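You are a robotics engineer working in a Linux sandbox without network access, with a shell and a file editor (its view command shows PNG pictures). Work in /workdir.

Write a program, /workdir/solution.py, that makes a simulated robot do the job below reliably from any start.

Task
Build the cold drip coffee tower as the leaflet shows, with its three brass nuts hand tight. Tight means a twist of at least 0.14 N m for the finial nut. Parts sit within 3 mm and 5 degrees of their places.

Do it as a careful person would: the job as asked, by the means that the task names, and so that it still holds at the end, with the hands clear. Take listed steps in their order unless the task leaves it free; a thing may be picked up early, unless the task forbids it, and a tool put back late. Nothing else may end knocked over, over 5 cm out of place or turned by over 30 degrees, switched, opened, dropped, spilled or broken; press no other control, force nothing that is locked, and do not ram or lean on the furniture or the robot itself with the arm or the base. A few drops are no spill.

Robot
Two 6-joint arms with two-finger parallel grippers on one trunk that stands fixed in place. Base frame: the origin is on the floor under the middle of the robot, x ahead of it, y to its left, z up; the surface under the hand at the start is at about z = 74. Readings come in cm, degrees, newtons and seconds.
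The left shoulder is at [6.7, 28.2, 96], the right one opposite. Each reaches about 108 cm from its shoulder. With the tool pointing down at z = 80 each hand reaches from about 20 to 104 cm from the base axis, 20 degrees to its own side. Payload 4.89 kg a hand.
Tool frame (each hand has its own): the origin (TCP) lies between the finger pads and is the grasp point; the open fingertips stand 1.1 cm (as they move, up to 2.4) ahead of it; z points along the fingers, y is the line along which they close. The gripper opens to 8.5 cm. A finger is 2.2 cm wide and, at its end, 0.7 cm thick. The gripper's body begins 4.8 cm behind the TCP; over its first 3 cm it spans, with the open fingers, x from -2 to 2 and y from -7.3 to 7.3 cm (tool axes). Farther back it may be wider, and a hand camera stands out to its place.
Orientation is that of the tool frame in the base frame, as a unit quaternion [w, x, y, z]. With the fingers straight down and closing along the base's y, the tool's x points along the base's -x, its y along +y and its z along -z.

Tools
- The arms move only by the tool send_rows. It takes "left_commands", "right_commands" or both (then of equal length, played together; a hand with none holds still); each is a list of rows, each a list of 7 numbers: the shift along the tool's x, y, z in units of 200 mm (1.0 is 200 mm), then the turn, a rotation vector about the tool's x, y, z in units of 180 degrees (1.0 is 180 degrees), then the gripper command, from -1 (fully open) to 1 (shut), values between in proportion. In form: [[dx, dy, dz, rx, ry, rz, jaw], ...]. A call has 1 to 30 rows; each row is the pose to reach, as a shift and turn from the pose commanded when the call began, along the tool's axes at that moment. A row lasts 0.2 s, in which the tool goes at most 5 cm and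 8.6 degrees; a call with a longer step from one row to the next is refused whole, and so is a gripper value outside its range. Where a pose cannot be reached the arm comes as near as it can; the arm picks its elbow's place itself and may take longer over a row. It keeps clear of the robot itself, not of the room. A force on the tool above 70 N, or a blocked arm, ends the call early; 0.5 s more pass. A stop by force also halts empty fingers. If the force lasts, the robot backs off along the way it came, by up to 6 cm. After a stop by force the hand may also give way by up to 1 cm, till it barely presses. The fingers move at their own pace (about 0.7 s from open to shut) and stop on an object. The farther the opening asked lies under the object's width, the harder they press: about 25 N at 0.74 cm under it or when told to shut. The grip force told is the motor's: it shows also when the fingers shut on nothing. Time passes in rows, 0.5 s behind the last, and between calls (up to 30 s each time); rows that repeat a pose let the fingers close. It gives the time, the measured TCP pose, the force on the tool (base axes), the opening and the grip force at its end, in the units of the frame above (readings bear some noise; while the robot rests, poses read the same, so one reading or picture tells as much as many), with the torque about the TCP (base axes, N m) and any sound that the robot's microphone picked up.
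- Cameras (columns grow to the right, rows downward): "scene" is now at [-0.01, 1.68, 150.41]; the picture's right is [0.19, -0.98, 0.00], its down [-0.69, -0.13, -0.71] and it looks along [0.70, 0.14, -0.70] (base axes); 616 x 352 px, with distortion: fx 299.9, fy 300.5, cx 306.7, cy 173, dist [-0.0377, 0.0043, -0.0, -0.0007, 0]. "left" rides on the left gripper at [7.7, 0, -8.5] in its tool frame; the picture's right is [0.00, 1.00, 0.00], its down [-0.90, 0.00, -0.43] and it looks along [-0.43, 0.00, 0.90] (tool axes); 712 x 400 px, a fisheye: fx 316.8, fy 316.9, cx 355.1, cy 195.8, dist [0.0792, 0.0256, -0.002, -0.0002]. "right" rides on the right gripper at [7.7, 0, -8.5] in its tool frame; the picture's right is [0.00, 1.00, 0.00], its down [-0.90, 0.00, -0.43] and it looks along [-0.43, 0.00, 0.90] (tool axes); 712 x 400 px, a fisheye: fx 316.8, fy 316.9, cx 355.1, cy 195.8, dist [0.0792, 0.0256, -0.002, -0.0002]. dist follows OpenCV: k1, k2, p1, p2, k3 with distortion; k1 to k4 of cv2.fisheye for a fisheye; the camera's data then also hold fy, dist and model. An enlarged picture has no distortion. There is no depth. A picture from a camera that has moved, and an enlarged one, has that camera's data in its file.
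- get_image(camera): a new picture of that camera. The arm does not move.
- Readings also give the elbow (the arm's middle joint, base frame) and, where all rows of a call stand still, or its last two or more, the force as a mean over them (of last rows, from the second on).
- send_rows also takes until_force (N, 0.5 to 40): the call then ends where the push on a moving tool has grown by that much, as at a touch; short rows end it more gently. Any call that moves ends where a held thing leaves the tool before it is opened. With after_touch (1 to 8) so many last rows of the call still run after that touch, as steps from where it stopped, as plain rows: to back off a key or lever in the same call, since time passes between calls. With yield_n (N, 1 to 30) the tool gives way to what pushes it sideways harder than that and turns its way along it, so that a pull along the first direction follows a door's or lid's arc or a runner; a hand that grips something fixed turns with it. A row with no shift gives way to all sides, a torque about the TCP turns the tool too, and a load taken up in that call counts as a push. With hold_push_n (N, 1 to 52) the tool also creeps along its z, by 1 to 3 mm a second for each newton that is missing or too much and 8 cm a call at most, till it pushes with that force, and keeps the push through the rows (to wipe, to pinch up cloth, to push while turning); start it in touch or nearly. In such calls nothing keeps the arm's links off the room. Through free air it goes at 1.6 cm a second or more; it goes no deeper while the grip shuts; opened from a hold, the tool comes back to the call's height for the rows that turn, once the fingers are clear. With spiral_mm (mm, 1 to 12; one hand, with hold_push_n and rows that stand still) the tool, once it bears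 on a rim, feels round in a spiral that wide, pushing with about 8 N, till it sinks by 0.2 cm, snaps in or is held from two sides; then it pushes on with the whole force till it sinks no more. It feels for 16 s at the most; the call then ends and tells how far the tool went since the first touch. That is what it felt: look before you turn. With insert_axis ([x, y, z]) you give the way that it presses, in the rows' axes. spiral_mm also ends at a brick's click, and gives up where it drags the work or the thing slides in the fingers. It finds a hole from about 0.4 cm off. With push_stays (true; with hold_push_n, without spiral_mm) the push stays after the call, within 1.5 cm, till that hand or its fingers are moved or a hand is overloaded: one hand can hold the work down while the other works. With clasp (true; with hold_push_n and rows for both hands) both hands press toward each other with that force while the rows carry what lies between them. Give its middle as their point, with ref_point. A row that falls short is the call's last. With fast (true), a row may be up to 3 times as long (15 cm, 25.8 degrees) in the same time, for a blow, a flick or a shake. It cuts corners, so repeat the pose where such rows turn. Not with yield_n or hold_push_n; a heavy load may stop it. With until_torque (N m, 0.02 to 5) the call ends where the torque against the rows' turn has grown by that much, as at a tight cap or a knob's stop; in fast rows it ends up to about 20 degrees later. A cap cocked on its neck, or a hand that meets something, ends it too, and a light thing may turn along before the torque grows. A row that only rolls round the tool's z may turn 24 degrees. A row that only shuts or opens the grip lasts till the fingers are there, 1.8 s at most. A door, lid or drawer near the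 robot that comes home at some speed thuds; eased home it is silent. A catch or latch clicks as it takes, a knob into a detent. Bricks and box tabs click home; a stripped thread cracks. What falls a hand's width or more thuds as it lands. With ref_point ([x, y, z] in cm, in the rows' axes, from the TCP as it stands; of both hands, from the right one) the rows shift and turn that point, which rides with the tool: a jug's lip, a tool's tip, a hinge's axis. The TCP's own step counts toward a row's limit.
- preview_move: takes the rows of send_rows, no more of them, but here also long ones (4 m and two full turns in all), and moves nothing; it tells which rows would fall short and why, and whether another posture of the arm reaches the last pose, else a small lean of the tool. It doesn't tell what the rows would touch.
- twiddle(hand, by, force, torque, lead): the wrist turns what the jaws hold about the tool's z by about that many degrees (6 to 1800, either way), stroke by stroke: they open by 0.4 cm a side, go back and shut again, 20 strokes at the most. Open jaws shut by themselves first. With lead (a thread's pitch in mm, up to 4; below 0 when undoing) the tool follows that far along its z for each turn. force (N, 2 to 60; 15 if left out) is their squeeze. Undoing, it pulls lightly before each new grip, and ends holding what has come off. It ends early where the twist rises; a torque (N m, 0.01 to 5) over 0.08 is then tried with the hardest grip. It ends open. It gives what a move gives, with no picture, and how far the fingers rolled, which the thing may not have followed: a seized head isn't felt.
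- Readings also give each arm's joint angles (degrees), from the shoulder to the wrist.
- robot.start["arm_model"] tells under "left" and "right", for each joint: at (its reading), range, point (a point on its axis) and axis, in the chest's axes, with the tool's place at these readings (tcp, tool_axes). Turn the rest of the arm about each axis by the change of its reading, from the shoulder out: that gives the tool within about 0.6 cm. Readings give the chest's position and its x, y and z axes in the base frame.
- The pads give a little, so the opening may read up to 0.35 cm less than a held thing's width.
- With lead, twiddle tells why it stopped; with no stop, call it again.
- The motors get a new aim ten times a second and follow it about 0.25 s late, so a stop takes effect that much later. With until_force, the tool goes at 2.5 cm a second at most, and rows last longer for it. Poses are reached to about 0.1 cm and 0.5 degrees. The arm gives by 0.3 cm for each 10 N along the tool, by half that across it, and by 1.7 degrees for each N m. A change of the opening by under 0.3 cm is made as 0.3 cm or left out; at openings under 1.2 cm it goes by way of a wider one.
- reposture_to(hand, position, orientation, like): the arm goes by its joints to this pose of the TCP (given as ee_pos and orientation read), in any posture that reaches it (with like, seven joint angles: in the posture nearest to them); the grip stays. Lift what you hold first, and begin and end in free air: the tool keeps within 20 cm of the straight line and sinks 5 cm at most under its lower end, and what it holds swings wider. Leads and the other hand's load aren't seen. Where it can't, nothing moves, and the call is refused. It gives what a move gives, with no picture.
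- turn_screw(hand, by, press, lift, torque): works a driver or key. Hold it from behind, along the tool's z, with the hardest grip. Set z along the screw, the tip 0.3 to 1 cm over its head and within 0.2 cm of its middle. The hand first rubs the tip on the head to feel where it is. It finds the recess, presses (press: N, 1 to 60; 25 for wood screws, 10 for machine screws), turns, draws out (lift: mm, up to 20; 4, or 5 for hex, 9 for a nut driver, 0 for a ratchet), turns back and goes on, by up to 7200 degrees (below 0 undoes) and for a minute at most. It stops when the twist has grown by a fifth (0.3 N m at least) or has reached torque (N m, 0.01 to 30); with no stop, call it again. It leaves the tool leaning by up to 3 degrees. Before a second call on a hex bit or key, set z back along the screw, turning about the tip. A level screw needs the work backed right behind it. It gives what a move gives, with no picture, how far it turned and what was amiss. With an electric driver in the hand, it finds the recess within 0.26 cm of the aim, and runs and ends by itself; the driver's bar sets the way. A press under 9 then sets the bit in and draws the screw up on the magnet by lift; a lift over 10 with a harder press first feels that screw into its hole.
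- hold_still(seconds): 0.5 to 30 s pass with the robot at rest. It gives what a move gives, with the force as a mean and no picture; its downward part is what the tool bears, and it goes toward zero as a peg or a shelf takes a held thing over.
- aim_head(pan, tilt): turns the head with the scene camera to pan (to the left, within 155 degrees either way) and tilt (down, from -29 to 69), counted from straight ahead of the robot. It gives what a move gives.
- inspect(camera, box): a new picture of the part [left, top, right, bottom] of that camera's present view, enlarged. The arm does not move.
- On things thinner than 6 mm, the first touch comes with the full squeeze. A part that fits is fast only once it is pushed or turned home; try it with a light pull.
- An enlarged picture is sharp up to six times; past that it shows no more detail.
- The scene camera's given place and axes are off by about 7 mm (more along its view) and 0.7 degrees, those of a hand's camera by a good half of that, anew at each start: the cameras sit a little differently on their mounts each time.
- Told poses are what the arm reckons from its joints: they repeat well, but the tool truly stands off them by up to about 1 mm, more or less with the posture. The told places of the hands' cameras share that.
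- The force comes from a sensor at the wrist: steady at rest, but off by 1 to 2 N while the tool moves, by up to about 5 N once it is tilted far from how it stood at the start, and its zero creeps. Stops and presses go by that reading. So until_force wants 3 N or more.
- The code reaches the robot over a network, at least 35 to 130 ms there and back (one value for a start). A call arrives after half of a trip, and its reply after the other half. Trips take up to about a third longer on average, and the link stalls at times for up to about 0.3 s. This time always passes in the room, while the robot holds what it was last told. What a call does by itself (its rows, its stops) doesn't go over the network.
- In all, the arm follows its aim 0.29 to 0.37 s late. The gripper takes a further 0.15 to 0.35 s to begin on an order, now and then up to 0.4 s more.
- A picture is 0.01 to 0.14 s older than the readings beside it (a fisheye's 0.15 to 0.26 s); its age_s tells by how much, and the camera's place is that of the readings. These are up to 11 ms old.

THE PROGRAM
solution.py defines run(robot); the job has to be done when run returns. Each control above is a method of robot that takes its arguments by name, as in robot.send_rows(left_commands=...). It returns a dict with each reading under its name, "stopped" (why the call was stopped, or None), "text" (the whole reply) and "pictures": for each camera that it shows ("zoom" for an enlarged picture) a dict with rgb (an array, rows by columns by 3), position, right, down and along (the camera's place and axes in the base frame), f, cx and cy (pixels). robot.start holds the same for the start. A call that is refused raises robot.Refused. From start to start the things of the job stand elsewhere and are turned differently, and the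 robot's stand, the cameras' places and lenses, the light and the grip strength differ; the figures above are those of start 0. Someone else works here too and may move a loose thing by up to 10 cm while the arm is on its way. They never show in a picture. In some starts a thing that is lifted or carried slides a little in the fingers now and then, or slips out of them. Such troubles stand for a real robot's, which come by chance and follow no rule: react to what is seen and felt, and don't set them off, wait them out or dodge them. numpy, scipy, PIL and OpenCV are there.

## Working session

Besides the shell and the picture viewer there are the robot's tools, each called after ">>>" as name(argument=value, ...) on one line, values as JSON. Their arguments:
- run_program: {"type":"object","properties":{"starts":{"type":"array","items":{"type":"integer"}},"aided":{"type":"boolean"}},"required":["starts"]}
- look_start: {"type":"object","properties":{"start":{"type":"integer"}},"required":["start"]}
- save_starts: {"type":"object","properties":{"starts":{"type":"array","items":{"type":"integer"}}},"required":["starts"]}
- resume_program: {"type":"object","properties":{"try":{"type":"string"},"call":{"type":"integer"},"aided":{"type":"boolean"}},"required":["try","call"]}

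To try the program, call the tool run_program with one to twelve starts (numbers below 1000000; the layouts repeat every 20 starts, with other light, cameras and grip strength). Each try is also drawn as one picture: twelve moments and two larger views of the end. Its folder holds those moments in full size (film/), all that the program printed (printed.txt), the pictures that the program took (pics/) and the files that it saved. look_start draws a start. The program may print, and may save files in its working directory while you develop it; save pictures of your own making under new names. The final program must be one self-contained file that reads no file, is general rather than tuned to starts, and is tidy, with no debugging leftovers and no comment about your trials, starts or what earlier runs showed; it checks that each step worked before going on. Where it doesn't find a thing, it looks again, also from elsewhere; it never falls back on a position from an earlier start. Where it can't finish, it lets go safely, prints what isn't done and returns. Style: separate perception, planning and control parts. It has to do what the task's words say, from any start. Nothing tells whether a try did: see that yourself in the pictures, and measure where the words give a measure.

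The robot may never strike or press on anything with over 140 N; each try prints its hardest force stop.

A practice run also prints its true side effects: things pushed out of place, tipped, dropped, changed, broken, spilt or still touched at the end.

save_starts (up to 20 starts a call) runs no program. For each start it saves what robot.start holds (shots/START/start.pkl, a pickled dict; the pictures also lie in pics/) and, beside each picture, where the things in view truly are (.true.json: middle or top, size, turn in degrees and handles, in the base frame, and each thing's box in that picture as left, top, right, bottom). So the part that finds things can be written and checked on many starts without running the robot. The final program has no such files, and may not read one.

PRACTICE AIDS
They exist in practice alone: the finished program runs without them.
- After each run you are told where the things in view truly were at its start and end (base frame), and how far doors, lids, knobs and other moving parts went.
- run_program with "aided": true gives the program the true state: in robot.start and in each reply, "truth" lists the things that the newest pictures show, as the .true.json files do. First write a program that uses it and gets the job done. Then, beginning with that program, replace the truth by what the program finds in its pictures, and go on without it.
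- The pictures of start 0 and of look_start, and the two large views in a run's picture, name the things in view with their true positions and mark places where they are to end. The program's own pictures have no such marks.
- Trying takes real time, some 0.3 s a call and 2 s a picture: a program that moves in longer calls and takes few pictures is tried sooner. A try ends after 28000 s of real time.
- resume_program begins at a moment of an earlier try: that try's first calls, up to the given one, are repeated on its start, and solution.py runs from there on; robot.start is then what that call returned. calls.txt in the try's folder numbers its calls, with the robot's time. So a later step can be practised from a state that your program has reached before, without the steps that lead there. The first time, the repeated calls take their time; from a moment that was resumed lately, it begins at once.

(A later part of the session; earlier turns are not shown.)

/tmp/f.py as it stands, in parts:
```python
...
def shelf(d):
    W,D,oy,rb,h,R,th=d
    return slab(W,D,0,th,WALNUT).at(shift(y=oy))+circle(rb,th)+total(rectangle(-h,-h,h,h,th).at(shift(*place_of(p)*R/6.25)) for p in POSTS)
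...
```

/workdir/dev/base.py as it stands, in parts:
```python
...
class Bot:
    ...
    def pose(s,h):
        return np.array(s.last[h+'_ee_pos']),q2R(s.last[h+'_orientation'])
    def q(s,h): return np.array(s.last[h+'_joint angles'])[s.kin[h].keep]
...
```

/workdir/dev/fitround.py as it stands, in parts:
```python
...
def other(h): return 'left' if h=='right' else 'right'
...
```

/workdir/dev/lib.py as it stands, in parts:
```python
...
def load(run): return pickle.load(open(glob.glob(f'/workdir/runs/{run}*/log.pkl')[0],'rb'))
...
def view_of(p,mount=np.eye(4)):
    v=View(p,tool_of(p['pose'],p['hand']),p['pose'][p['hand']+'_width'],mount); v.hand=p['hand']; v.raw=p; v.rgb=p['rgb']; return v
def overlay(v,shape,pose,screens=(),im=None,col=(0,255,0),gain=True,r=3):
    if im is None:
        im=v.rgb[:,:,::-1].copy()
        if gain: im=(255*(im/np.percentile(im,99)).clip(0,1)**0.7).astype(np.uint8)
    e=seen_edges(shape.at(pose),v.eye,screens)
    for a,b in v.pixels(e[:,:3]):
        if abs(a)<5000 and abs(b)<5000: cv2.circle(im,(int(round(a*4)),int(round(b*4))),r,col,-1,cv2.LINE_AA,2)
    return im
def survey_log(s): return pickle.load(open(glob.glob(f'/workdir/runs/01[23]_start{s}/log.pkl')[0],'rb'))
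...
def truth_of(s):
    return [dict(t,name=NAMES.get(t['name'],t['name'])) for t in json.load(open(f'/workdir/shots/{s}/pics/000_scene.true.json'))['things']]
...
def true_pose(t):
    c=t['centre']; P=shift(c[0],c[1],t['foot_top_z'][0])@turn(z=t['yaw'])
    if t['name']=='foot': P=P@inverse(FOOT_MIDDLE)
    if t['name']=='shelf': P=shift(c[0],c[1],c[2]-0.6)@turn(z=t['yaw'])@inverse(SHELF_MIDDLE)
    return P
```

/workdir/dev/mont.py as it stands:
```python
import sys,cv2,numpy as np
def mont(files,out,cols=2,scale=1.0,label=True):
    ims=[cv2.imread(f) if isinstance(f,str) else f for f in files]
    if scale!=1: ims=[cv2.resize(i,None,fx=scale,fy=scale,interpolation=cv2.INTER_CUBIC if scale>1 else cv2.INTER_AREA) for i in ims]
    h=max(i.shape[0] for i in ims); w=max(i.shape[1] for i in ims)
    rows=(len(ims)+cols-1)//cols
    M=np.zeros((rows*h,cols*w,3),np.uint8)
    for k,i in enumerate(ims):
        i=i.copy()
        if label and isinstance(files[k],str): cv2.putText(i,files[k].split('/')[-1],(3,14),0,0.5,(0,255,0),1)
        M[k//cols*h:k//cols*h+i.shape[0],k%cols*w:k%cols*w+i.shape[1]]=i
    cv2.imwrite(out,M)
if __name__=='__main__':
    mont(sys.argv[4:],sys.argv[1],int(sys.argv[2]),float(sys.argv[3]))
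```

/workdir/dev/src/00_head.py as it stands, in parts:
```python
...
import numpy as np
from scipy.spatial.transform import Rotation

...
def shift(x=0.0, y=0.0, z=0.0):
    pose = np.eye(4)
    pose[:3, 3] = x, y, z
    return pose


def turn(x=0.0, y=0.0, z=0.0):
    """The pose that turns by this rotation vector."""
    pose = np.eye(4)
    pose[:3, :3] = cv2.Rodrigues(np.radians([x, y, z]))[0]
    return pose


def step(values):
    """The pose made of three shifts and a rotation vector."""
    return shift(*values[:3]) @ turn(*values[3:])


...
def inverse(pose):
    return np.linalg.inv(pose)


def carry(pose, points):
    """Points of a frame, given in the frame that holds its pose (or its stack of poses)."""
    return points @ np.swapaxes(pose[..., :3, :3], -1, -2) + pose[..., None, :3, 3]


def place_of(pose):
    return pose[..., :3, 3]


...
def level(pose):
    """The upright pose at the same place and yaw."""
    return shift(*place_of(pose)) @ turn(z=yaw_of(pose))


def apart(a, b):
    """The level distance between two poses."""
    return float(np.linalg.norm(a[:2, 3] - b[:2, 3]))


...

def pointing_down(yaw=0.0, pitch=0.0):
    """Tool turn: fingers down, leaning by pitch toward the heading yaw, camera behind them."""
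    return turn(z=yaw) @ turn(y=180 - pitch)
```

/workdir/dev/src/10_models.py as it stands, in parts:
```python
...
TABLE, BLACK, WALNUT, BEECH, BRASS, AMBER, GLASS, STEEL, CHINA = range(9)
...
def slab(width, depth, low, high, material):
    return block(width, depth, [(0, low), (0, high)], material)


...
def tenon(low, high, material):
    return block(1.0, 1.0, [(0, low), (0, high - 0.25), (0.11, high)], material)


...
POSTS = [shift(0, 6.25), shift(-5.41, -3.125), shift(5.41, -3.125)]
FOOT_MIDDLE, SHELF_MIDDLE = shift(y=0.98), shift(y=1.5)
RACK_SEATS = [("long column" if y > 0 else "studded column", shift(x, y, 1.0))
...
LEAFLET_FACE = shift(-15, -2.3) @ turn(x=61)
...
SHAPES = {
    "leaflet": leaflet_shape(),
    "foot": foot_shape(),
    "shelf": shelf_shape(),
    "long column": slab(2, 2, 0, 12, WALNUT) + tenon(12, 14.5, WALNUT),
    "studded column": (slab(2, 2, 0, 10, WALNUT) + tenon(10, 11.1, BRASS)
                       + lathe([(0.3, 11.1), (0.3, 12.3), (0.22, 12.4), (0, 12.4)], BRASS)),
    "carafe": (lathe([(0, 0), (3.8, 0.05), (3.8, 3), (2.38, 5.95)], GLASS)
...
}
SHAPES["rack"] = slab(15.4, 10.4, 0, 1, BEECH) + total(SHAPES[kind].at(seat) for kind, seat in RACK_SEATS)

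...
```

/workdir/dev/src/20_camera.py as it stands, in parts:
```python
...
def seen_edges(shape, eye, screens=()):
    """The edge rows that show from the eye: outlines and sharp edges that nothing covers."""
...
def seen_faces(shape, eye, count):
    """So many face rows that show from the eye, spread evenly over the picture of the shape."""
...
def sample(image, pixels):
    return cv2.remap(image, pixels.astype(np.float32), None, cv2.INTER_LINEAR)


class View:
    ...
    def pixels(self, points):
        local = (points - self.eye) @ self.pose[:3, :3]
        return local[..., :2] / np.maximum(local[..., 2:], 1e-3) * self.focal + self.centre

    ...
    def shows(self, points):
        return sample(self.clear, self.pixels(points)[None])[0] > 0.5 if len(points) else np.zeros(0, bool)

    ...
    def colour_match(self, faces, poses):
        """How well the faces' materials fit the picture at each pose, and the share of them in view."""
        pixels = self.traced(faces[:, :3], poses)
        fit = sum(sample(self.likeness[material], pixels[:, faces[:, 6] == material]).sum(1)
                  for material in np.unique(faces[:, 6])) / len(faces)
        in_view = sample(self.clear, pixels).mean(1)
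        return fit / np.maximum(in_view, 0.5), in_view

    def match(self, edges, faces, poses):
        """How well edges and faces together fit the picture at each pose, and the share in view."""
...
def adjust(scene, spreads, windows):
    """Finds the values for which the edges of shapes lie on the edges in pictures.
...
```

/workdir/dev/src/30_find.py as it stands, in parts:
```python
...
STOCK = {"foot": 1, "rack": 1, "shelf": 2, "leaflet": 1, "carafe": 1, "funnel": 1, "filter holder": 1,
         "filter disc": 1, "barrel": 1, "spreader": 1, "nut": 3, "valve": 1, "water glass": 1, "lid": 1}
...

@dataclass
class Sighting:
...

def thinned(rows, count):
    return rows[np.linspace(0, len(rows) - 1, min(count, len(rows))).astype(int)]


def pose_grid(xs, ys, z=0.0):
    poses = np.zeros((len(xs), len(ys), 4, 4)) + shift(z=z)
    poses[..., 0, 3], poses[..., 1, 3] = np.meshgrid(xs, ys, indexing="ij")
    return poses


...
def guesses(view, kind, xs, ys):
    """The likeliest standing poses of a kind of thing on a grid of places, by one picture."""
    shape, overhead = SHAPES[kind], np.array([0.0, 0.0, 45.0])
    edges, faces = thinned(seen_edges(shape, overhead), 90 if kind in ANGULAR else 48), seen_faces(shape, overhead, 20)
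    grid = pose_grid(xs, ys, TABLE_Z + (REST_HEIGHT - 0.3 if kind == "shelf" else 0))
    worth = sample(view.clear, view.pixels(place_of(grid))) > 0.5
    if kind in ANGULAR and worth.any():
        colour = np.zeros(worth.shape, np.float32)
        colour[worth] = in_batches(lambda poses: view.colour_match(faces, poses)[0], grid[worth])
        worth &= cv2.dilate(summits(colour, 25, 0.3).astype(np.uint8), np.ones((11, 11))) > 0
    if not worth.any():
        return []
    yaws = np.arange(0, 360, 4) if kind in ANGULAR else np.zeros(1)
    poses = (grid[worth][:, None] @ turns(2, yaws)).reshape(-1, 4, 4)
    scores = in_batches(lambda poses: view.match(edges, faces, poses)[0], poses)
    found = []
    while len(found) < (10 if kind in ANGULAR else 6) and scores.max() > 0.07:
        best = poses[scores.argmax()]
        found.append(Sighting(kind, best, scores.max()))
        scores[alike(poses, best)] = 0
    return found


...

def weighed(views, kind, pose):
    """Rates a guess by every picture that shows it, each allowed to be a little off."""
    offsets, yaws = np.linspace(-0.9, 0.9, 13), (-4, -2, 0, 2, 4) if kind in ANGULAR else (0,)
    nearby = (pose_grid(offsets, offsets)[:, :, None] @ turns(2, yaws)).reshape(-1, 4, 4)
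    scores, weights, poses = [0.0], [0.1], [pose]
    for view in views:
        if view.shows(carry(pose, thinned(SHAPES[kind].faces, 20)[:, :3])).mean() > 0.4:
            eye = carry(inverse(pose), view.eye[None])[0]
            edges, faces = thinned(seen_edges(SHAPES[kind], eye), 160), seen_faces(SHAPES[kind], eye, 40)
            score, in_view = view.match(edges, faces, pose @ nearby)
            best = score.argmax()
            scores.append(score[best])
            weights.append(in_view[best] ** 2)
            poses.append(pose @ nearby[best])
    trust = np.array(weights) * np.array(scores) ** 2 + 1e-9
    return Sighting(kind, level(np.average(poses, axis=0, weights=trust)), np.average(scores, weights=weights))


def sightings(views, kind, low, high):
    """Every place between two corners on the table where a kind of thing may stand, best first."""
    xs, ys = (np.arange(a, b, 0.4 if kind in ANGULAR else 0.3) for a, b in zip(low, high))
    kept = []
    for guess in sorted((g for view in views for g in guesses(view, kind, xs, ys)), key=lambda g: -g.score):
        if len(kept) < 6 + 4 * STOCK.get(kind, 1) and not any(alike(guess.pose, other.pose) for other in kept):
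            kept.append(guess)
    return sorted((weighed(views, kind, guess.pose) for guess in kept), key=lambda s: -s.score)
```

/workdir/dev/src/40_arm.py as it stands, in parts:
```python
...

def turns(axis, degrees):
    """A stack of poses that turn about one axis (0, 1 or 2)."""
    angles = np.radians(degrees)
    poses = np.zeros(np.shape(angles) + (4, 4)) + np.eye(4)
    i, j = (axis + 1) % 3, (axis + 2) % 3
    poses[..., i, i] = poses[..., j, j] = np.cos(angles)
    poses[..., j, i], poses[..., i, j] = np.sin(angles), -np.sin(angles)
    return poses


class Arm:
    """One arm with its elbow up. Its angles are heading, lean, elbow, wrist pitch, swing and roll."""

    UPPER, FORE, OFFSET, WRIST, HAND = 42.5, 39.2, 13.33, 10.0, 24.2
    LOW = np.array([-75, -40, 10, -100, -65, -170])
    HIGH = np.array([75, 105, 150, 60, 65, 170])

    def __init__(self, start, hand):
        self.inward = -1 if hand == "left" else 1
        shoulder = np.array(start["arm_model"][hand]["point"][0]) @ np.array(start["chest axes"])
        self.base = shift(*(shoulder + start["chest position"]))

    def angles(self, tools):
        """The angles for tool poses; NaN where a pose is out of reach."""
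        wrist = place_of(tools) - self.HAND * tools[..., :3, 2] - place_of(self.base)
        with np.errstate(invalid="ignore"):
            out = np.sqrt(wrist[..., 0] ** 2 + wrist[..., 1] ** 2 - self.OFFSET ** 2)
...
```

View /tmp/a.png

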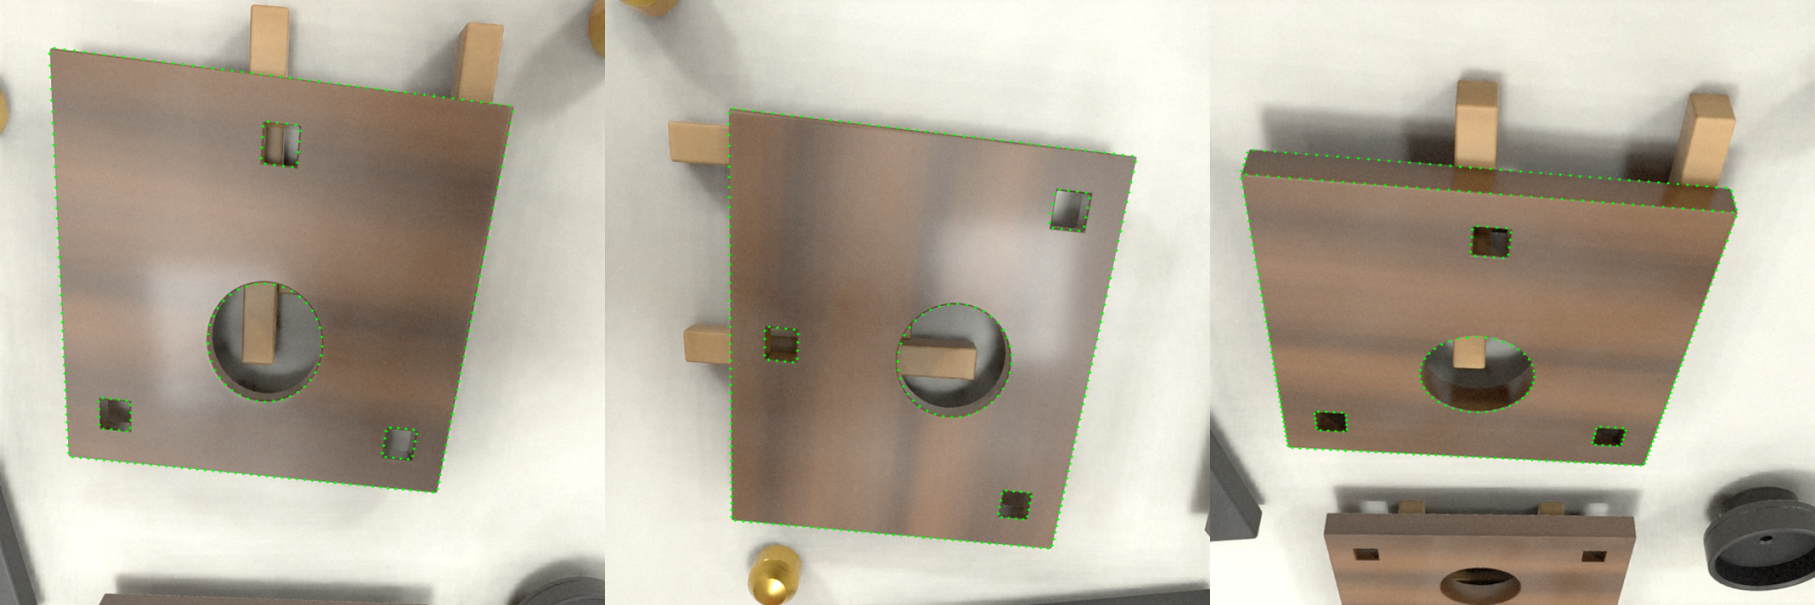

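```bash
cd /workdir; python - <<'E'
s=open('dev/src/10_models.py').read()
s=s.replace('shift(y=1.5)','shift(y=1.55)').replace('slab(2, 2, 0, 12, WALNUT) + tenon(12, 14.5, WALNUT)','slab(2, 2, 0, 11.8, WALNUT) + tenon(11.8, 14.5, WALNUT)')
s=s.replace('tenon(10, 11.1, BRASS)','tenon(10, 11.2, BRASS)').replace('(0.3, 11.1)','(0.3, 11.2)').replace('slab(15.4, 10.4, 0, 1, BEECH)','slab(15.6, 11, 0, 1, BEECH)')
open('dev/src/10_models.py','w').write(s)
s=open('dev/src/00_head.py').read()
s=s.replace('from scipy.spatial','from scipy.optimize import linear_sum_assignment\nfrom scipy.spatial')
s=s.replace('''def step(values):''','''def turns(axis, degrees):
    """A stack of poses that turn about one axis (0, 1 or 2)."""
    angles = np.radians(degrees)
    poses = np.zeros(np.shape(angles) + (4, 4)) + np.eye(4)
    i, j = (axis + 1) % 3, (axis + 2) % 3
    poses[..., i, i] = poses[..., j, j] = np.cos(angles)
    poses[..., j, i], poses[..., i, j] = np.sin(angles), -np.sin(angles)
    return poses


def shifts(axis, lengths):
    """A stack of poses that shift along one axis."""
    poses = np.zeros(np.shape(lengths) + (4, 4)) + np.eye(4)
    poses[..., axis, 3] = lengths
    return poses


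def combined(*stacks):
    """Every product of one pose from each stack."""
    poses = np.eye(4)[None]
    for stack in stacks:
        poses = (poses[:, None] @ stack).reshape(-1, 4, 4)
    return poses


def step(values):''')
open('dev/src/00_head.py','w').write(s)
s=open('dev/src/40_arm.py').read()
a=s.index('def turns('); b=s.index('class Arm')
open('dev/src/40_arm.py','w').write(s[:a]+s[b:])
E
cat > dev/src/15_solids.py <<'E'


def box(width, depth, low, high, at=np.eye(4), bore=-99.0):
    """A solid: its frame, its half sizes, its corner radius, its heights and the radius of its bore."""
    return at, (width / 2, depth / 2, 0.0, low, high, bore)


def drum(radius, low, high, bore=-99.0):
    return np.eye(4), (0.0, 0.0, radius, low, high, bore)


SOLIDS = {
    "leaflet": [box(42, 30, -0.5, 0, LEAFLET_FACE @ shift(y=15)), box(42, 19, 0, 1, shift(-15, 7.2)),
                box(42, 6, 0, 26, shift(-15, 14.7))],
    "rack": [box(15.6, 11, 0, 1)],
    "foot": [box(16, 14.6, 0, 2, FOOT_MIDDLE), drum(4.2, 2, 2.5)] + [box(1, 1, 2, 3.5, post) for post in POSTS],
    "shelf": [box(14.4, 13, 0, 1.2, SHELF_MIDDLE, bore=2.07)],
    "long column": [box(2, 2, 0, 11.8), box(1, 1, 11.8, 14.5)],
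    "studded column": [box(2, 2, 0, 10), box(1, 1, 10, 11.2), drum(0.3, 11.2, 12.4)],
    "carafe": [drum(3.8, 0, 3.8), drum(3.3, 3.8, 5), drum(2.6, 5, 8)],
    "funnel": [drum(2.7, 0, 2)],
    "filter holder": [drum(3, 0, 1.9), drum(3, 1.9, 3.1, bore=2.65)],
    "filter disc": [drum(2.57, 0, 0.4), drum(0.6, 0.4, 2.2)],
    "barrel": [drum(2.6, 0, 5.8)],
    "spreader": [drum(2.7, 0, 1.7)],
    "nut": [drum(1.1, 0, 2.6)],
    "valve": [drum(2.5, 0, 1.8), drum(2.25, 1.8, 3.4)],
    "water glass": [drum(2.95, 0, 9)],
    "lid": [drum(2.95, 0, 1.4), drum(0.8, 1.4, 2.8)],
}
ANGULAR = ("foot", "shelf", "rack", "leaflet", "long column", "studded column")


def height_of(kind):
    return max(size[4] for _, size in SOLIDS[kind])


def radius_of(kind):
    return max(math.hypot(size[0], size[1]) + size[2] + apart(at, np.eye(4)) for at, size in SOLIDS[kind])


@dataclass(eq=False)
class Thing:
    kind: str
    pose: np.ndarray
    score: float = 1.0
    built_in: bool = False

    def gaps(self, points, level=False):
        """How far points lie outside the thing, or outside its footprint if level."""
        gaps = np.full(points.shape[:-1], np.inf)
        local = carry(inverse(self.pose), points)
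        for at, (half_x, half_y, radius, low, high, bore) in SOLIDS[self.kind]:
            x, y, z = np.moveaxis(carry(inverse(at), local), -1, 0)
            x, y = np.abs(x) - half_x, np.abs(y) - half_y
            side = np.hypot(np.maximum(x, 0), np.maximum(y, 0)) + np.minimum(np.maximum(x, y), 0) - radius
            if not level:
                side = np.maximum(side, bore - np.hypot(local[..., 0], local[..., 1]))
                end = np.maximum(low - z, z - high)
                side = np.hypot(np.maximum(side, 0), np.maximum(end, 0)) + np.minimum(np.maximum(side, end), 0)
            gaps = np.minimum(gaps, side)
        return gaps

    def outline(self, count=60):
        """Points spread over the thing's edges."""
        return carry(self.pose, thinned(SHAPES[self.kind].edges, count)[:, :3])
E
python - <<'E'
s=open('/workdir/dev/src/30_find.py').read()
a=s.index('def thinned'); b=s.index('def pose_grid')
th=s[a:b]
s=s[:a]+s[b:]
h=open('/workdir/dev/src/00_head.py').read().replace('def pointing_down',th+'def pointing_down'); open('/workdir/dev/src/00_head.py','w').write(h)
a=s.index('ANGULAR'); b=s.index('STOCK'); s=s[:a]+s[b:]
a=s.index('@dataclass'); b=s.index('def pose_grid'); s=s[:a]+s[b:]
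s=s.replace('Sighting(','Thing(')
s=s.replace('def weighed(views, kind, pose):','def weighed(views, kind, pose, slack):').replace('np.linspace(-0.9, 0.9, 13)','np.linspace(-slack, slack, 2 * round(slack / 0.14) + 1)')
s=s.replace('def sightings(views, kind, low, high):','def sightings(views, kind, low, high, slack):').replace('weighed(views, kind, guess.pose)','weighed(views, kind, guess.pose, slack)')
open('/workdir/dev/src/30_find.py','w').write(s)
E
cat > /tmp/t.py <<'E'
exec(open('/workdir/dev/lib.py').read())
M=pickle.load(open('dev/survey_mounts.pkl','rb'))
out={}
for s in map(int,sys.argv[2:]):
    vs=[view_of(p,M[s][p['hand']]) for p in survey_log(s)]
    out[s]={k:[(t.pose,t.score) for t in sightings(vs,k,(55,-58),(122,80),0.9 if k in ('shelf','leaflet') else 0.3)] for k in STOCK}
pickle.dump(out,open(sys.argv[1],'wb'))
E
export OMP_NUM_THREADS=1 OPENBLAS_NUM_THREADS=1; time (python /tmp/t.py /tmp/s0.pkl 0 1 2 3 4 5 6 7 8 9 & python /tmp/t.py /tmp/s1.pkl 10 11 12 13 14 15 16 17 18 19; wait)
cat > /tmp/u.py <<'E'
exec(open('/workdir/dev/lib.py').read())
S={**pickle.load(open('/tmp/s0.pkl','rb')),**pickle.load(open('/tmp/s1.pkl','rb'))}
print('   ',' '.join(f'{k[:11]:>11}' for k in STOCK))
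for s in S:
    tr=truth_of(s); row=[]
    for k in STOCK:
        P=[true_pose(t) for t in tr if t['name']==k]
        if k=='rack':
            cols=[t for t in tr if 'column' in t['name']]; P=[shift(*np.mean([t['centre'] for t in cols],0)[:2],74)@turn(z=cols[0]['yaw'])]
        c=S[s][k]
        if P:
            ok=lambda p,q: apart(p,q)<1.2 and (k not in ANGULAR or p[:3,0]@q[:3,0]>0.98)
            t=min(max([sc for p,sc in c if ok(p,q)]+[0]) for q in P); f=max([sc for p,sc in c if not any(ok(p,q) for q in P)]+[0])
        else: t=c[STOCK[k]-1][1]; f=max([sc for p,sc in c[STOCK[k]:] if all(apart(p,q[0])>1.5 for q in c[:STOCK[k]])]+[0])
        row.append(f'{t:5.2f}/{f:4.2f}'+('!' if t<1.15*f else ' '))
    print(f'{s:3}',' '.join(row))
E
python /tmp/u.py
```

```text
           foot        rack       shelf     leaflet      carafe      funnel filter hold filter disc      barrel    spreader         nut       valve water glass         lid
  0  0.70/0.36   0.42/0.29   0.41/0.47!  0.25/0.14   0.34/0.10   0.45/0.09   0.58/0.21   0.42/0.38!  0.29/0.10   0.50/0.46!  0.52/0.25   0.61/0.14   0.33/0.11   0.67/0.15 
  1  0.64/0.40   0.00/0.18!  0.56/0.59!  0.35/0.17   0.51/0.10   0.57/0.11   0.70/0.21   0.54/0.27   0.25/0.08   0.37/0.46!  0.53/0.28   0.57/0.10   0.37/0.12   0.69/0.15 
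  2  0.67/0.38   0.29/0.08   0.56/0.53!  0.27/0.14   0.52/0.10   0.63/0.11   0.70/0.23   0.63/0.37   0.31/0.07   0.50/0.50!  0.60/0.25   0.54/0.19   0.39/0.13   0.70/0.16 
  3  0.66/0.40   0.41/0.10   0.44/0.54!  0.23/0.21!  0.44/0.10   0.46/0.11   0.64/0.21   0.54/0.28   0.17/0.07   0.38/0.49!  0.61/0.25   0.50/0.15   0.36/0.13   0.53/0.14 
  4  0.63/0.39   0.39/0.28   0.61/0.64!  0.30/0.19   0.46/0.10   0.36/0.12   0.30/0.25   0.48/0.31   0.38/0.09   0.41/0.56!  0.55/0.29   0.53/0.15   0.37/0.17   0.65/0.15 
  5  0.56/0.35   0.35/0.19   0.41/0.41!  0.33/0.23   0.53/0.11   0.44/0.10   0.48/0.17   0.58/0.30   0.35/0.08   0.45/0.42!  0.56/0.24   0.58/0.13   0.31/0.12   0.62/0.17 
  6  0.62/0.36   0.30/0.21   0.64/0.45   0.23/0.15   0.48/0.10   0.50/0.13   0.64/0.21   0.62/0.32   0.31/0.08   0.26/0.44!  0.59/0.25   0.64/0.12   0.31/0.13   0.66/0.22 
  7  0.63/0.35   0.00/0.07!  0.67/0.61!  0.29/0.20   0.50/0.10   0.56/0.14   0.65/0.22   0.47/0.30   0.35/0.06   0.27/0.43!  0.50/0.24   0.58/0.14   0.38/0.15   0.63/0.16 
  8  0.63/0.37   0.10/0.16!  0.39/0.40!  0.36/0.16   0.48/0.12   0.56/0.11   0.68/0.22   0.54/0.35   0.25/0.09   0.56/0.49!  0.55/0.26   0.53/0.12   0.39/0.11   0.83/0.18 
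  9  0.61/0.35   0.00/0.19!  0.39/0.46!  0.32/0.22   0.43/0.09   0.50/0.11   0.55/0.19   0.58/0.27   0.37/0.09   0.41/0.43!  0.56/0.22   0.52/0.11   0.27/0.15   0.76/0.15 
 10  0.70/0.43   0.24/0.16   0.68/0.53   0.32/0.20   0.44/0.11   0.46/0.16   0.74/0.21   0.39/0.25   0.29/0.07   0.45/0.43!  0.60/0.20   0.49/0.10   0.29/0.12   0.55/0.16 
 11  0.64/0.38   0.00/0.07!  0.72/0.54   0.18/0.15   0.44/0.11   0.47/0.18   0.73/0.21   0.64/0.28   0.33/0.08   0.41/0.37!  0.28/0.27!  0.55/0.16   0.35/0.14   0.66/0.18 
 12  0.61/0.36   0.31/0.22   0.72/0.52   0.34/0.20   0.38/0.10   0.42/0.12   0.63/0.23   0.52/0.37   0.39/0.08   0.45/0.49!  0.62/0.25   0.60/0.14   0.31/0.13   0.57/0.17 
 13  0.71/0.44   0.00/0.08!  0.58/0.61!  0.33/0.22   0.45/0.09   0.41/0.12   0.59/0.23   0.52/0.29   0.35/0.09   0.29/0.47!  0.30/0.24   0.56/0.10   0.26/0.14   0.58/0.18 
 14  0.64/0.37   0.38/0.25   0.62/0.59!  0.28/0.16   0.48/0.11   0.46/0.12   0.65/0.23   0.59/0.19   0.38/0.08   0.29/0.39!  0.28/0.24   0.62/0.09   0.32/0.12   0.76/0.15 
 15  0.61/0.39   0.08/0.18!  0.56/0.58!  0.24/0.15   0.36/0.10   0.54/0.15   0.52/0.20   0.49/0.32   0.38/0.09   0.41/0.41!  0.43/0.27   0.58/0.15   0.34/0.09   0.62/0.20 
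 16  0.65/0.36   0.00/0.08!  0.35/0.53!  0.23/0.18   0.46/0.10   0.52/0.15   0.57/0.22   0.52/0.29   0.38/0.08   0.43/0.47!  0.31/0.27!  0.61/0.23   0.34/0.18   0.48/0.20 
 17  0.67/0.38   0.29/0.11   0.55/0.47   0.29/0.22   0.53/0.09   0.59/0.10   0.71/0.22   0.54/0.31   0.40/0.07   0.21/0.45!  0.19/0.18!  0.47/0.10   0.30/0.13   0.68/0.16 
 18  0.57/0.36   0.00/0.10!  0.62/0.53   0.23/0.17   0.44/0.12   0.50/0.14   0.68/0.21   0.52/0.25   0.34/0.07   0.36/0.45!  0.33/0.22   0.57/0.16   0.27/0.11   0.75/0.16 
 19  0.61/0.41   0.31/0.13   0.68/0.56   0.35/0.24   0.50/0.09   0.41/0.11   0.72/0.21   0.49/0.26   0.23/0.08   0.37/0.43!  0.58/0.27   0.55/0.12   0.22/0.09   0.65/0.17 
real	2m34.633s
user	4m55.210s
sys	0m1.763s
```

```bash
cd /workdir; cat > /tmp/u2.py <<'E'
exec(open('/workdir/dev/lib.py').read())
M=pickle.load(open('dev/survey_mounts.pkl','rb'))
ims=[]
for s in (1,7,8,9,11,13,16,18):
    vs=[view_of(p,M[s][p['hand']]) for p in survey_log(s)]
    cols=[t for t in truth_of(s) if 'column' in t['name']]; P=shift(*np.mean([t['centre'] for t in cols],0)[:2],74)@turn(z=cols[0]['yaw'])
    sh=SHAPES['rack']; oh=np.array([0,0,45.]); e,f=thinned(seen_edges(sh,oh),90),seen_faces(sh,oh,20)
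    print(s,place_of(P),round(weighed(vs,'rack',P,0.3).score,2),[ (round(float(v.colour_match(f,P[None])[0][0]),2),round(float(v.match(e,f,P[None])[0][0]),2)) for v in vs[3:]])
    v=vs[5]; c=v.pixels(place_of(P)+[0,0,5]).astype(int); im=overlay(v,sh,P,r=2)
    im=cv2.copyMakeBorder(im,150,150,150,150,0); ims.append(im[c[1]:c[1]+300,c[0]:c[0]+300])
mont(ims,'/tmp/a.png',4,1.3)
E
python /tmp/u2.py
```

```text
1 [ 86.717 -33.75   74.   ] 0.33 [(0.27, 0.07), (0.33, 0.22), (0.41, 0.09)]
7 [ 80.25  -18.667  74.   ] 0.35 [(0.21, 0.16), (0.52, 0.39), (0.41, 0.2)]
8 [ 82.917 -32.533  74.   ] 0.35 [(0.57, 0.12), (0.31, 0.24), (0.34, 0.21)]
9 [ 81.367 -19.167  74.   ] 0.39 [(0.25, 0.17), (0.52, 0.42), (0.42, 0.31)]
11 [ 82.833 -23.45   74.   ] 0.38 [(0.36, 0.22), (0.59, 0.38), (0.32, 0.16)]
13 [82.55 -9.2  74.  ] 0.41 [(0.46, 0.32), (0.33, 0.27), (0.4, 0.12)]
16 [ 82.667 -23.1    74.   ] 0.41 [(0.33, 0.22), (0.59, 0.46), (0.37, 0.24)]
18 [ 79.55 -27.65  74.  ] 0.47 [(0.33, 0.21), (0.53, 0.39), (0.39, 0.07)]
```

View /tmp/a.png

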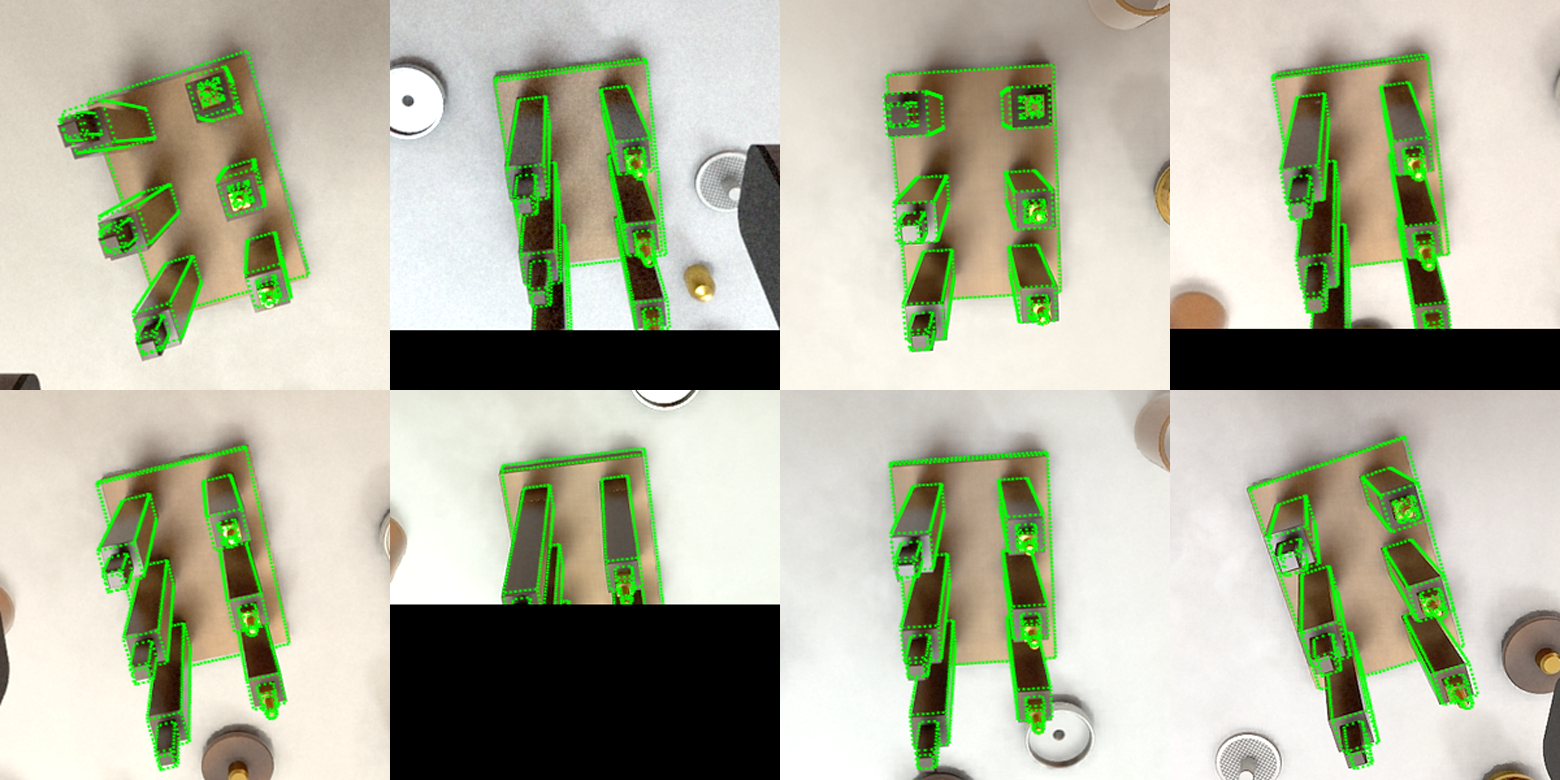

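```bash
cd /workdir; cat > dev/src/30_find.py <<'E'


LARGE_STOCK = ("foot", "rack", "shelf", "shelf", "leaflet")
SMALL_STOCK = ("carafe", "funnel", "filter holder", "filter disc", "barrel", "spreader", "nut", "nut", "nut",
               "valve", "water glass", "lid")
REST_HEIGHT = 1.4
WORK_AREA = (np.array([52.0, -62.0]), np.array([124.0, 84.0]))
LEAST_SCORE = 0.13


def pose_grid(xs, ys, z=0.0):
    return (shifts(0, xs)[:, None] @ shifts(1, ys)) @ shift(z=z)


def in_batches(function, poses, size=4000):
    return np.concatenate([function(poses[k:k + size]) for k in range(0, len(poses), size)])


def summits(scores, width, least):
    """Where a map is highest within so many cells."""
    return (scores >= cv2.dilate(scores, np.ones((width, width)))) & (scores > least)


def alike(poses, pose):
    return (np.linalg.norm(place_of(poses) - place_of(pose), axis=-1) < 1.8) & (poses[..., :3, 0] @ pose[:3, 0] > 0.9)


def guesses(view, kind, xs, ys):
    """The likeliest standing poses of a kind of thing on a grid of places, by one picture."""
    shape, overhead = SHAPES[kind], np.array([0.0, 0.0, 45.0])
    edges, faces = thinned(seen_edges(shape, overhead), 90 if kind in ANGULAR else 48), seen_faces(shape, overhead, 20)
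    grid = pose_grid(xs, ys, TABLE_Z + (REST_HEIGHT - 0.3 if kind == "shelf" else 0))
    worth = sample(view.clear, view.pixels(place_of(grid))) > 0.5
    if kind in ANGULAR and worth.any():
        colour = np.zeros(worth.shape, np.float32)
        colours = in_batches(lambda poses: view.colour_match(faces, poses)[0],
                             combined(grid[worth], turns(2, np.arange(0, 360, 45))))
        colour[worth] = colours.reshape(-1, 8).max(1)
        worth &= cv2.dilate(summits(colour, 25, 0.3).astype(np.uint8), np.ones((13, 13))) > 0
    if not worth.any():
        return []
    poses = combined(grid[worth], turns(2, np.arange(0, 360, 4 if kind in ANGULAR else 360)))
    scores = in_batches(lambda poses: view.match(edges, faces, poses)[0], poses)
    found = []
    while len(found) < (10 if kind in ANGULAR else 6) and scores.max() > 0.07:
        best = poses[scores.argmax()]
        found.append(Thing(kind, best, scores.max()))
        scores[alike(poses, best)] = 0
    return found


def weighed(views, kind, pose, slack):
    """Rates a guess by every picture that shows it, each allowed to be off by the slack."""
    offsets = np.linspace(-slack, slack, 2 * round(slack / 0.14) + 1)
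    nearby = combined(shifts(0, offsets), shifts(1, offsets),
                      turns(2, (-4, -2, 0, 2, 4) if kind in ANGULAR and slack else [0]))
    scores, weights, poses = [0.0], [0.1], [pose]
    for view in views:
        if view.shows(carry(pose, thinned(SHAPES[kind].faces, 20)[:, :3])).mean() > 0.4:
            eye = carry(inverse(pose), view.eye[None])[0]
            edges, faces = thinned(seen_edges(SHAPES[kind], eye), 160), seen_faces(SHAPES[kind], eye, 40)
            score, in_view = view.match(edges, faces, pose @ nearby)
            best = score.argmax()
            scores.append(score[best])
            weights.append(in_view[best] ** 2)
            poses.append(pose @ nearby[best])
    trust = np.array(weights) * np.array(scores) ** 2 + 1e-9
    mean = level(np.average(poses, axis=0, weights=trust)) if slack else pose
    return Thing(kind, mean, np.average(scores, weights=weights))


def sightings(views, kind, area=WORK_AREA, slack=0.3):
    """Every place in an area of the table where a kind of thing may stand, best first."""
    xs, ys = (np.arange(low, high, 0.4 if kind in ANGULAR else 0.3) for low, high in zip(*area))
    kept = []
    for guess in sorted((g for view in views for g in guesses(view, kind, xs, ys)), key=lambda g: -g.score):
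        if len(kept) < 16 and not any(alike(guess.pose, other.pose) for other in kept):
            kept.append(guess)
    if kind == "shelf":
        found = [leaning(views, weighed(views, kind, guess.pose, 0.9)) for guess in kept]
    else:
        found = [weighed(views, kind, guess.pose, slack) for guess in kept]
    return sorted((thing for thing in found if thing.score > LEAST_SCORE), key=lambda thing: -thing.score)


def leaning(views, shelf):
    """A shelf with its height and tilt fitted too: it may lie on a rest, off it or half on it."""
    if shelf.score < 0.2:
        return shelf
    views = [view for view in views if view.shows(shelf.outline()).mean() > 0.5]
    values, _ = adjust(lambda values: [(view, SHAPES["shelf"], shelf.pose @ step(values), ()) for view in views],
                       [0.6, 0.6, 0.8, 6, 6, 3], (0.9, 0.7, 0.5, 0.35, 0.25))
    return weighed(views, "shelf", shelf.pose @ step(values), 0)


def overlap(first, second):
    """Whether two things would have to stand in one another."""
    return min(first.gaps(second.outline(), level=True).min(), second.gaps(first.outline(), level=True).min(),
               first.gaps(place_of(second.pose)[None], level=True)[0]) < -0.8


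def large_things(views):
    """The foot, the rack, the shelves and the leaflet, as far as the pictures show them."""
    found = []
    for kind in dict.fromkeys(LARGE_STOCK):
        for thing in sightings(views, kind):
            wanted = sum(other.kind == kind for other in found) < LARGE_STOCK.count(kind)
            if wanted and not any(overlap(thing, other) for other in found):
                found.append(thing)
    return found


def small_things(views, kinds, known, area=WORK_AREA):
    """Shares out the likely places among so many round parts, clear of the known things."""
    places = []
    for thing in sorted((thing for kind in set(kinds) for thing in sightings(views, kind, area)),
                        key=lambda thing: -thing.score):
        if not any(overlap(thing, other) for other in known):
            place = next((place for place in places if overlap(next(iter(place.values())), thing)), None)
            if place is None:
                places.append({thing.kind: thing})
            else:
                place.setdefault(thing.kind, thing)
    scores = np.array([[place[kind].score if kind in place else 0 for place in places] for kind in kinds])
    return [places[j][kinds[i]] for i, j in zip(*linear_sum_assignment(-scores)) if scores[i, j]]
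E
cat > /tmp/t.py <<'E'
exec(open('/workdir/dev/lib.py').read())
M=pickle.load(open('dev/survey_mounts.pkl','rb'))
out={}
for s in map(int,sys.argv[2:]):
    vs=[view_of(p,M[s][p['hand']]) for p in survey_log(s)]
    t0=time.time(); big=large_things(vs); t1=time.time()
    out[s]=[(t.kind,t.pose,t.score) for t in big+small_things(vs,SMALL_STOCK,big)]
    if s%10==0: print(t1-t0,time.time()-t1)
pickle.dump(out,open(sys.argv[1],'wb'))
E
cat > /tmp/u.py <<'E'
exec(open('/workdir/dev/lib.py').read())
S={**pickle.load(open('/tmp/s0.pkl','rb')),**pickle.load(open('/tmp/s1.pkl','rb'))}
pickle.dump(S,open('/workdir/dev/stock.pkl','wb'))
print('   ',' '.join(f'{k[:8]:>9}' for k in LARGE_STOCK+SMALL_STOCK))
for s in S:
    tr=truth_of(s); row=[]; left=list(S[s])
    for k in LARGE_STOCK+SMALL_STOCK:
        f=next((t for t in left if t[0]==k),None)
        if f is None: row.append('  MISSING'); continue
        left=[t for t in left if t is not f]
        P=[true_pose(t) for t in tr if t['name']==k]
        if k=='rack':
            cols=[t for t in tr if 'column' in t['name']]; P=[shift(*np.mean([t['centre'] for t in cols],0)[:2],74)@turn(z=cols[0]['yaw'])]
        e=min([np.linalg.norm(place_of(p)-place_of(f[1])) for p in P]) if P else 0
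        row.append(f'{f[2]:4.2f}/{e:3.1f}'+('!' if e>0.5 else ' '))
    print(f'{s:3}',' '.join(row))
E
export OMP_NUM_THREADS=1 OPENBLAS_NUM_THREADS=1; time (python /tmp/t.py /tmp/s0.pkl 0 1 2 3 4 5 6 7 8 9 & python /tmp/t.py /tmp/s1.pkl 10 11 12 13 14 15 16 17 18 19; wait); python /tmp/u.py
```

```text
18.06888699531555 9.37493634223938
17.7507586479187 10.346549034118652
         foot      rack     shelf     shelf   leaflet    carafe    funnel  filter h  filter d    barrel  spreader       nut       nut       nut     valve  water gl       lid
  0 0.70/0.1  0.39/0.1  0.74/0.1  0.68/0.0  0.26/0.0  0.34/0.1  0.44/0.1  0.57/0.1  0.42/0.1  0.29/0.0  0.50/0.0  0.53/0.0  0.60/0.0  0.28/0.0  0.61/0.1  0.33/0.0  0.68/0.0 
  1 0.64/0.0  0.35/0.1  0.74/0.1  0.67/0.1    MISSING 0.51/0.2  0.56/0.1  0.70/0.1  0.54/0.1  0.26/0.4  0.37/0.4  0.58/0.0  0.55/0.0  0.58/0.0  0.54/0.1  0.35/0.0  0.66/0.0 
  2 0.67/0.1  0.30/0.1  0.85/0.1  0.66/0.1  0.27/0.0    MISSING 0.63/0.1  0.72/0.1  0.64/0.1  0.31/0.1  0.49/0.0  0.63/0.0  0.33/0.0  0.25/0.0  0.55/0.1  0.38/0.0  0.72/0.0 
  3 0.67/0.0  0.40/0.0  0.71/0.0  0.58/0.1    MISSING 0.44/0.1  0.45/0.0  0.64/0.1  0.53/0.1  0.17/0.2  0.39/0.2  0.66/0.0  0.65/0.0  0.61/0.0  0.54/0.1  0.38/0.0  0.55/0.0 
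  4 0.64/0.1  0.28/0.1  0.89/0.0  0.69/0.0    MISSING 0.46/0.1  0.37/0.1  0.48/0.1  0.50/0.2  0.36/0.0  0.41/0.0  0.60/0.0  0.60/0.0  0.57/0.0  0.52/0.1  0.38/0.0  0.63/0.0 
  5 0.60/0.0  0.40/0.0  0.81/0.1  0.61/0.3    MISSING 0.52/0.1  0.43/0.1  0.32/0.7! 0.58/0.0  0.34/0.1  0.44/0.1  0.66/0.0  0.59/0.0  0.55/0.0  0.57/0.0  0.32/0.0  0.62/0.0 
  6 0.62/0.0  0.32/0.1  0.67/0.0  0.65/0.2  0.23/0.0  0.46/0.4  0.57/0.1  0.67/0.2  0.60/0.1  0.32/0.2  0.26/0.2  0.60/0.0  0.59/0.0  0.28/0.0  0.63/0.1  0.30/0.0  0.67/0.0 
  7 0.65/0.0  0.36/0.1  0.86/0.1  0.68/0.1  0.19/0.0    MISSING 0.56/0.2  0.65/0.1  0.47/0.1  0.34/0.0  0.27/0.1  0.61/0.0  0.58/0.0  0.53/0.0  0.58/0.0  0.37/0.0  0.61/0.0 
  8 0.62/0.1  0.31/0.1  0.78/0.2  0.64/0.1  0.36/0.0  0.49/0.1  0.57/0.0  0.69/0.1  0.54/0.3  0.25/0.4  0.55/0.0  0.64/0.0  0.65/0.0  0.54/0.0  0.53/0.2  0.37/0.0  0.81/0.0 
  9 0.62/0.1  0.37/0.0  0.68/0.0  0.66/0.0  0.32/0.0  0.45/0.1  0.52/0.1  0.54/0.1  0.60/0.1  0.38/0.1  0.41/0.1  0.56/0.0  0.65/0.0  0.42/0.0  0.51/0.0  0.27/0.0  0.73/0.0 
 10 0.72/0.0  0.30/0.2  0.80/0.0  0.74/0.0  0.32/0.0    MISSING 0.47/0.0  0.75/0.1  0.39/0.6! 0.31/0.1  0.44/0.4  0.66/0.0  0.59/0.0  0.65/0.0  0.49/0.1  0.30/0.0  0.54/0.0 
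 11 0.64/0.1  0.39/0.1  0.75/0.0  0.63/0.0    MISSING 0.37/0.3  0.47/0.1  0.72/0.2  0.64/0.1  0.35/0.0  0.39/0.1  0.66/0.0  0.53/0.0  0.29/0.0  0.56/0.0  0.35/0.0  0.68/0.0 
 12 0.62/0.0  0.21/0.4  0.76/0.0  0.75/0.1  0.36/0.0  0.38/0.0  0.43/0.0  0.62/0.1  0.52/0.1  0.40/0.1  0.45/0.1  0.65/0.0  0.63/0.0  0.61/0.0  0.61/0.1  0.30/0.0  0.54/0.0 
 13 0.69/0.0  0.18/0.5  0.75/0.2  0.59/0.1  0.24/0.0  0.45/0.2  0.42/0.2  0.61/0.2  0.52/0.0  0.34/0.0  0.29/0.2  0.63/0.0  0.54/0.0  0.32/0.0  0.54/0.1  0.25/0.0  0.57/0.0 
 14 0.61/0.1  0.15/5.2! 0.77/0.0  0.69/0.1  0.26/0.0  0.49/0.1  0.47/0.1  0.66/0.1  0.59/0.1  0.38/0.0  0.29/0.3  0.59/0.0  0.28/0.0  0.55/0.0  0.63/0.1  0.31/0.0  0.76/0.0 
 15 0.61/0.1  0.36/0.1  0.65/0.4  0.62/0.3  0.17/0.0  0.35/0.0  0.52/0.1  0.53/0.4  0.49/0.1  0.36/0.0  0.40/0.1  0.63/0.0  0.53/0.0  0.62/0.0  0.55/0.1  0.35/0.0  0.62/0.0 
 16 0.64/0.1  0.39/0.1  0.72/0.1  0.69/0.2    MISSING 0.48/0.1  0.51/0.1  0.57/0.0  0.53/0.1  0.37/0.1  0.43/0.1  0.64/0.0  0.63/0.0  0.61/0.0  0.59/0.1  0.35/0.0  0.48/0.0 
 17 0.66/0.0  0.35/0.0  0.78/0.1  0.76/0.1  0.29/0.0    MISSING 0.59/0.2  0.70/0.1  0.54/0.1  0.39/0.0  0.22/0.2  0.15/0.0  0.55/0.0  0.59/0.0  0.48/0.1  0.31/0.0  0.68/0.0 
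 18 0.60/0.0  0.47/0.1  0.74/0.0  0.70/0.1  0.22/0.0  0.44/0.0  0.50/0.1  0.68/0.1  0.52/0.1  0.33/0.1  0.36/0.2  0.59/0.0  0.55/0.0  0.57/0.0  0.58/0.1  0.26/0.0  0.72/0.0 
 19 0.65/0.0  0.33/0.1  0.76/0.0  0.70/0.0  0.36/0.0    MISSING 0.42/0.1  0.73/0.0  0.49/0.0  0.24/0.1  0.36/0.1  0.59/0.0  0.58/0.0  0.60/0.0  0.55/0.1  0.21/0.0  0.64/0.0 
real	4m46.886s
user	8m57.699s
sys	0m3.916s
```

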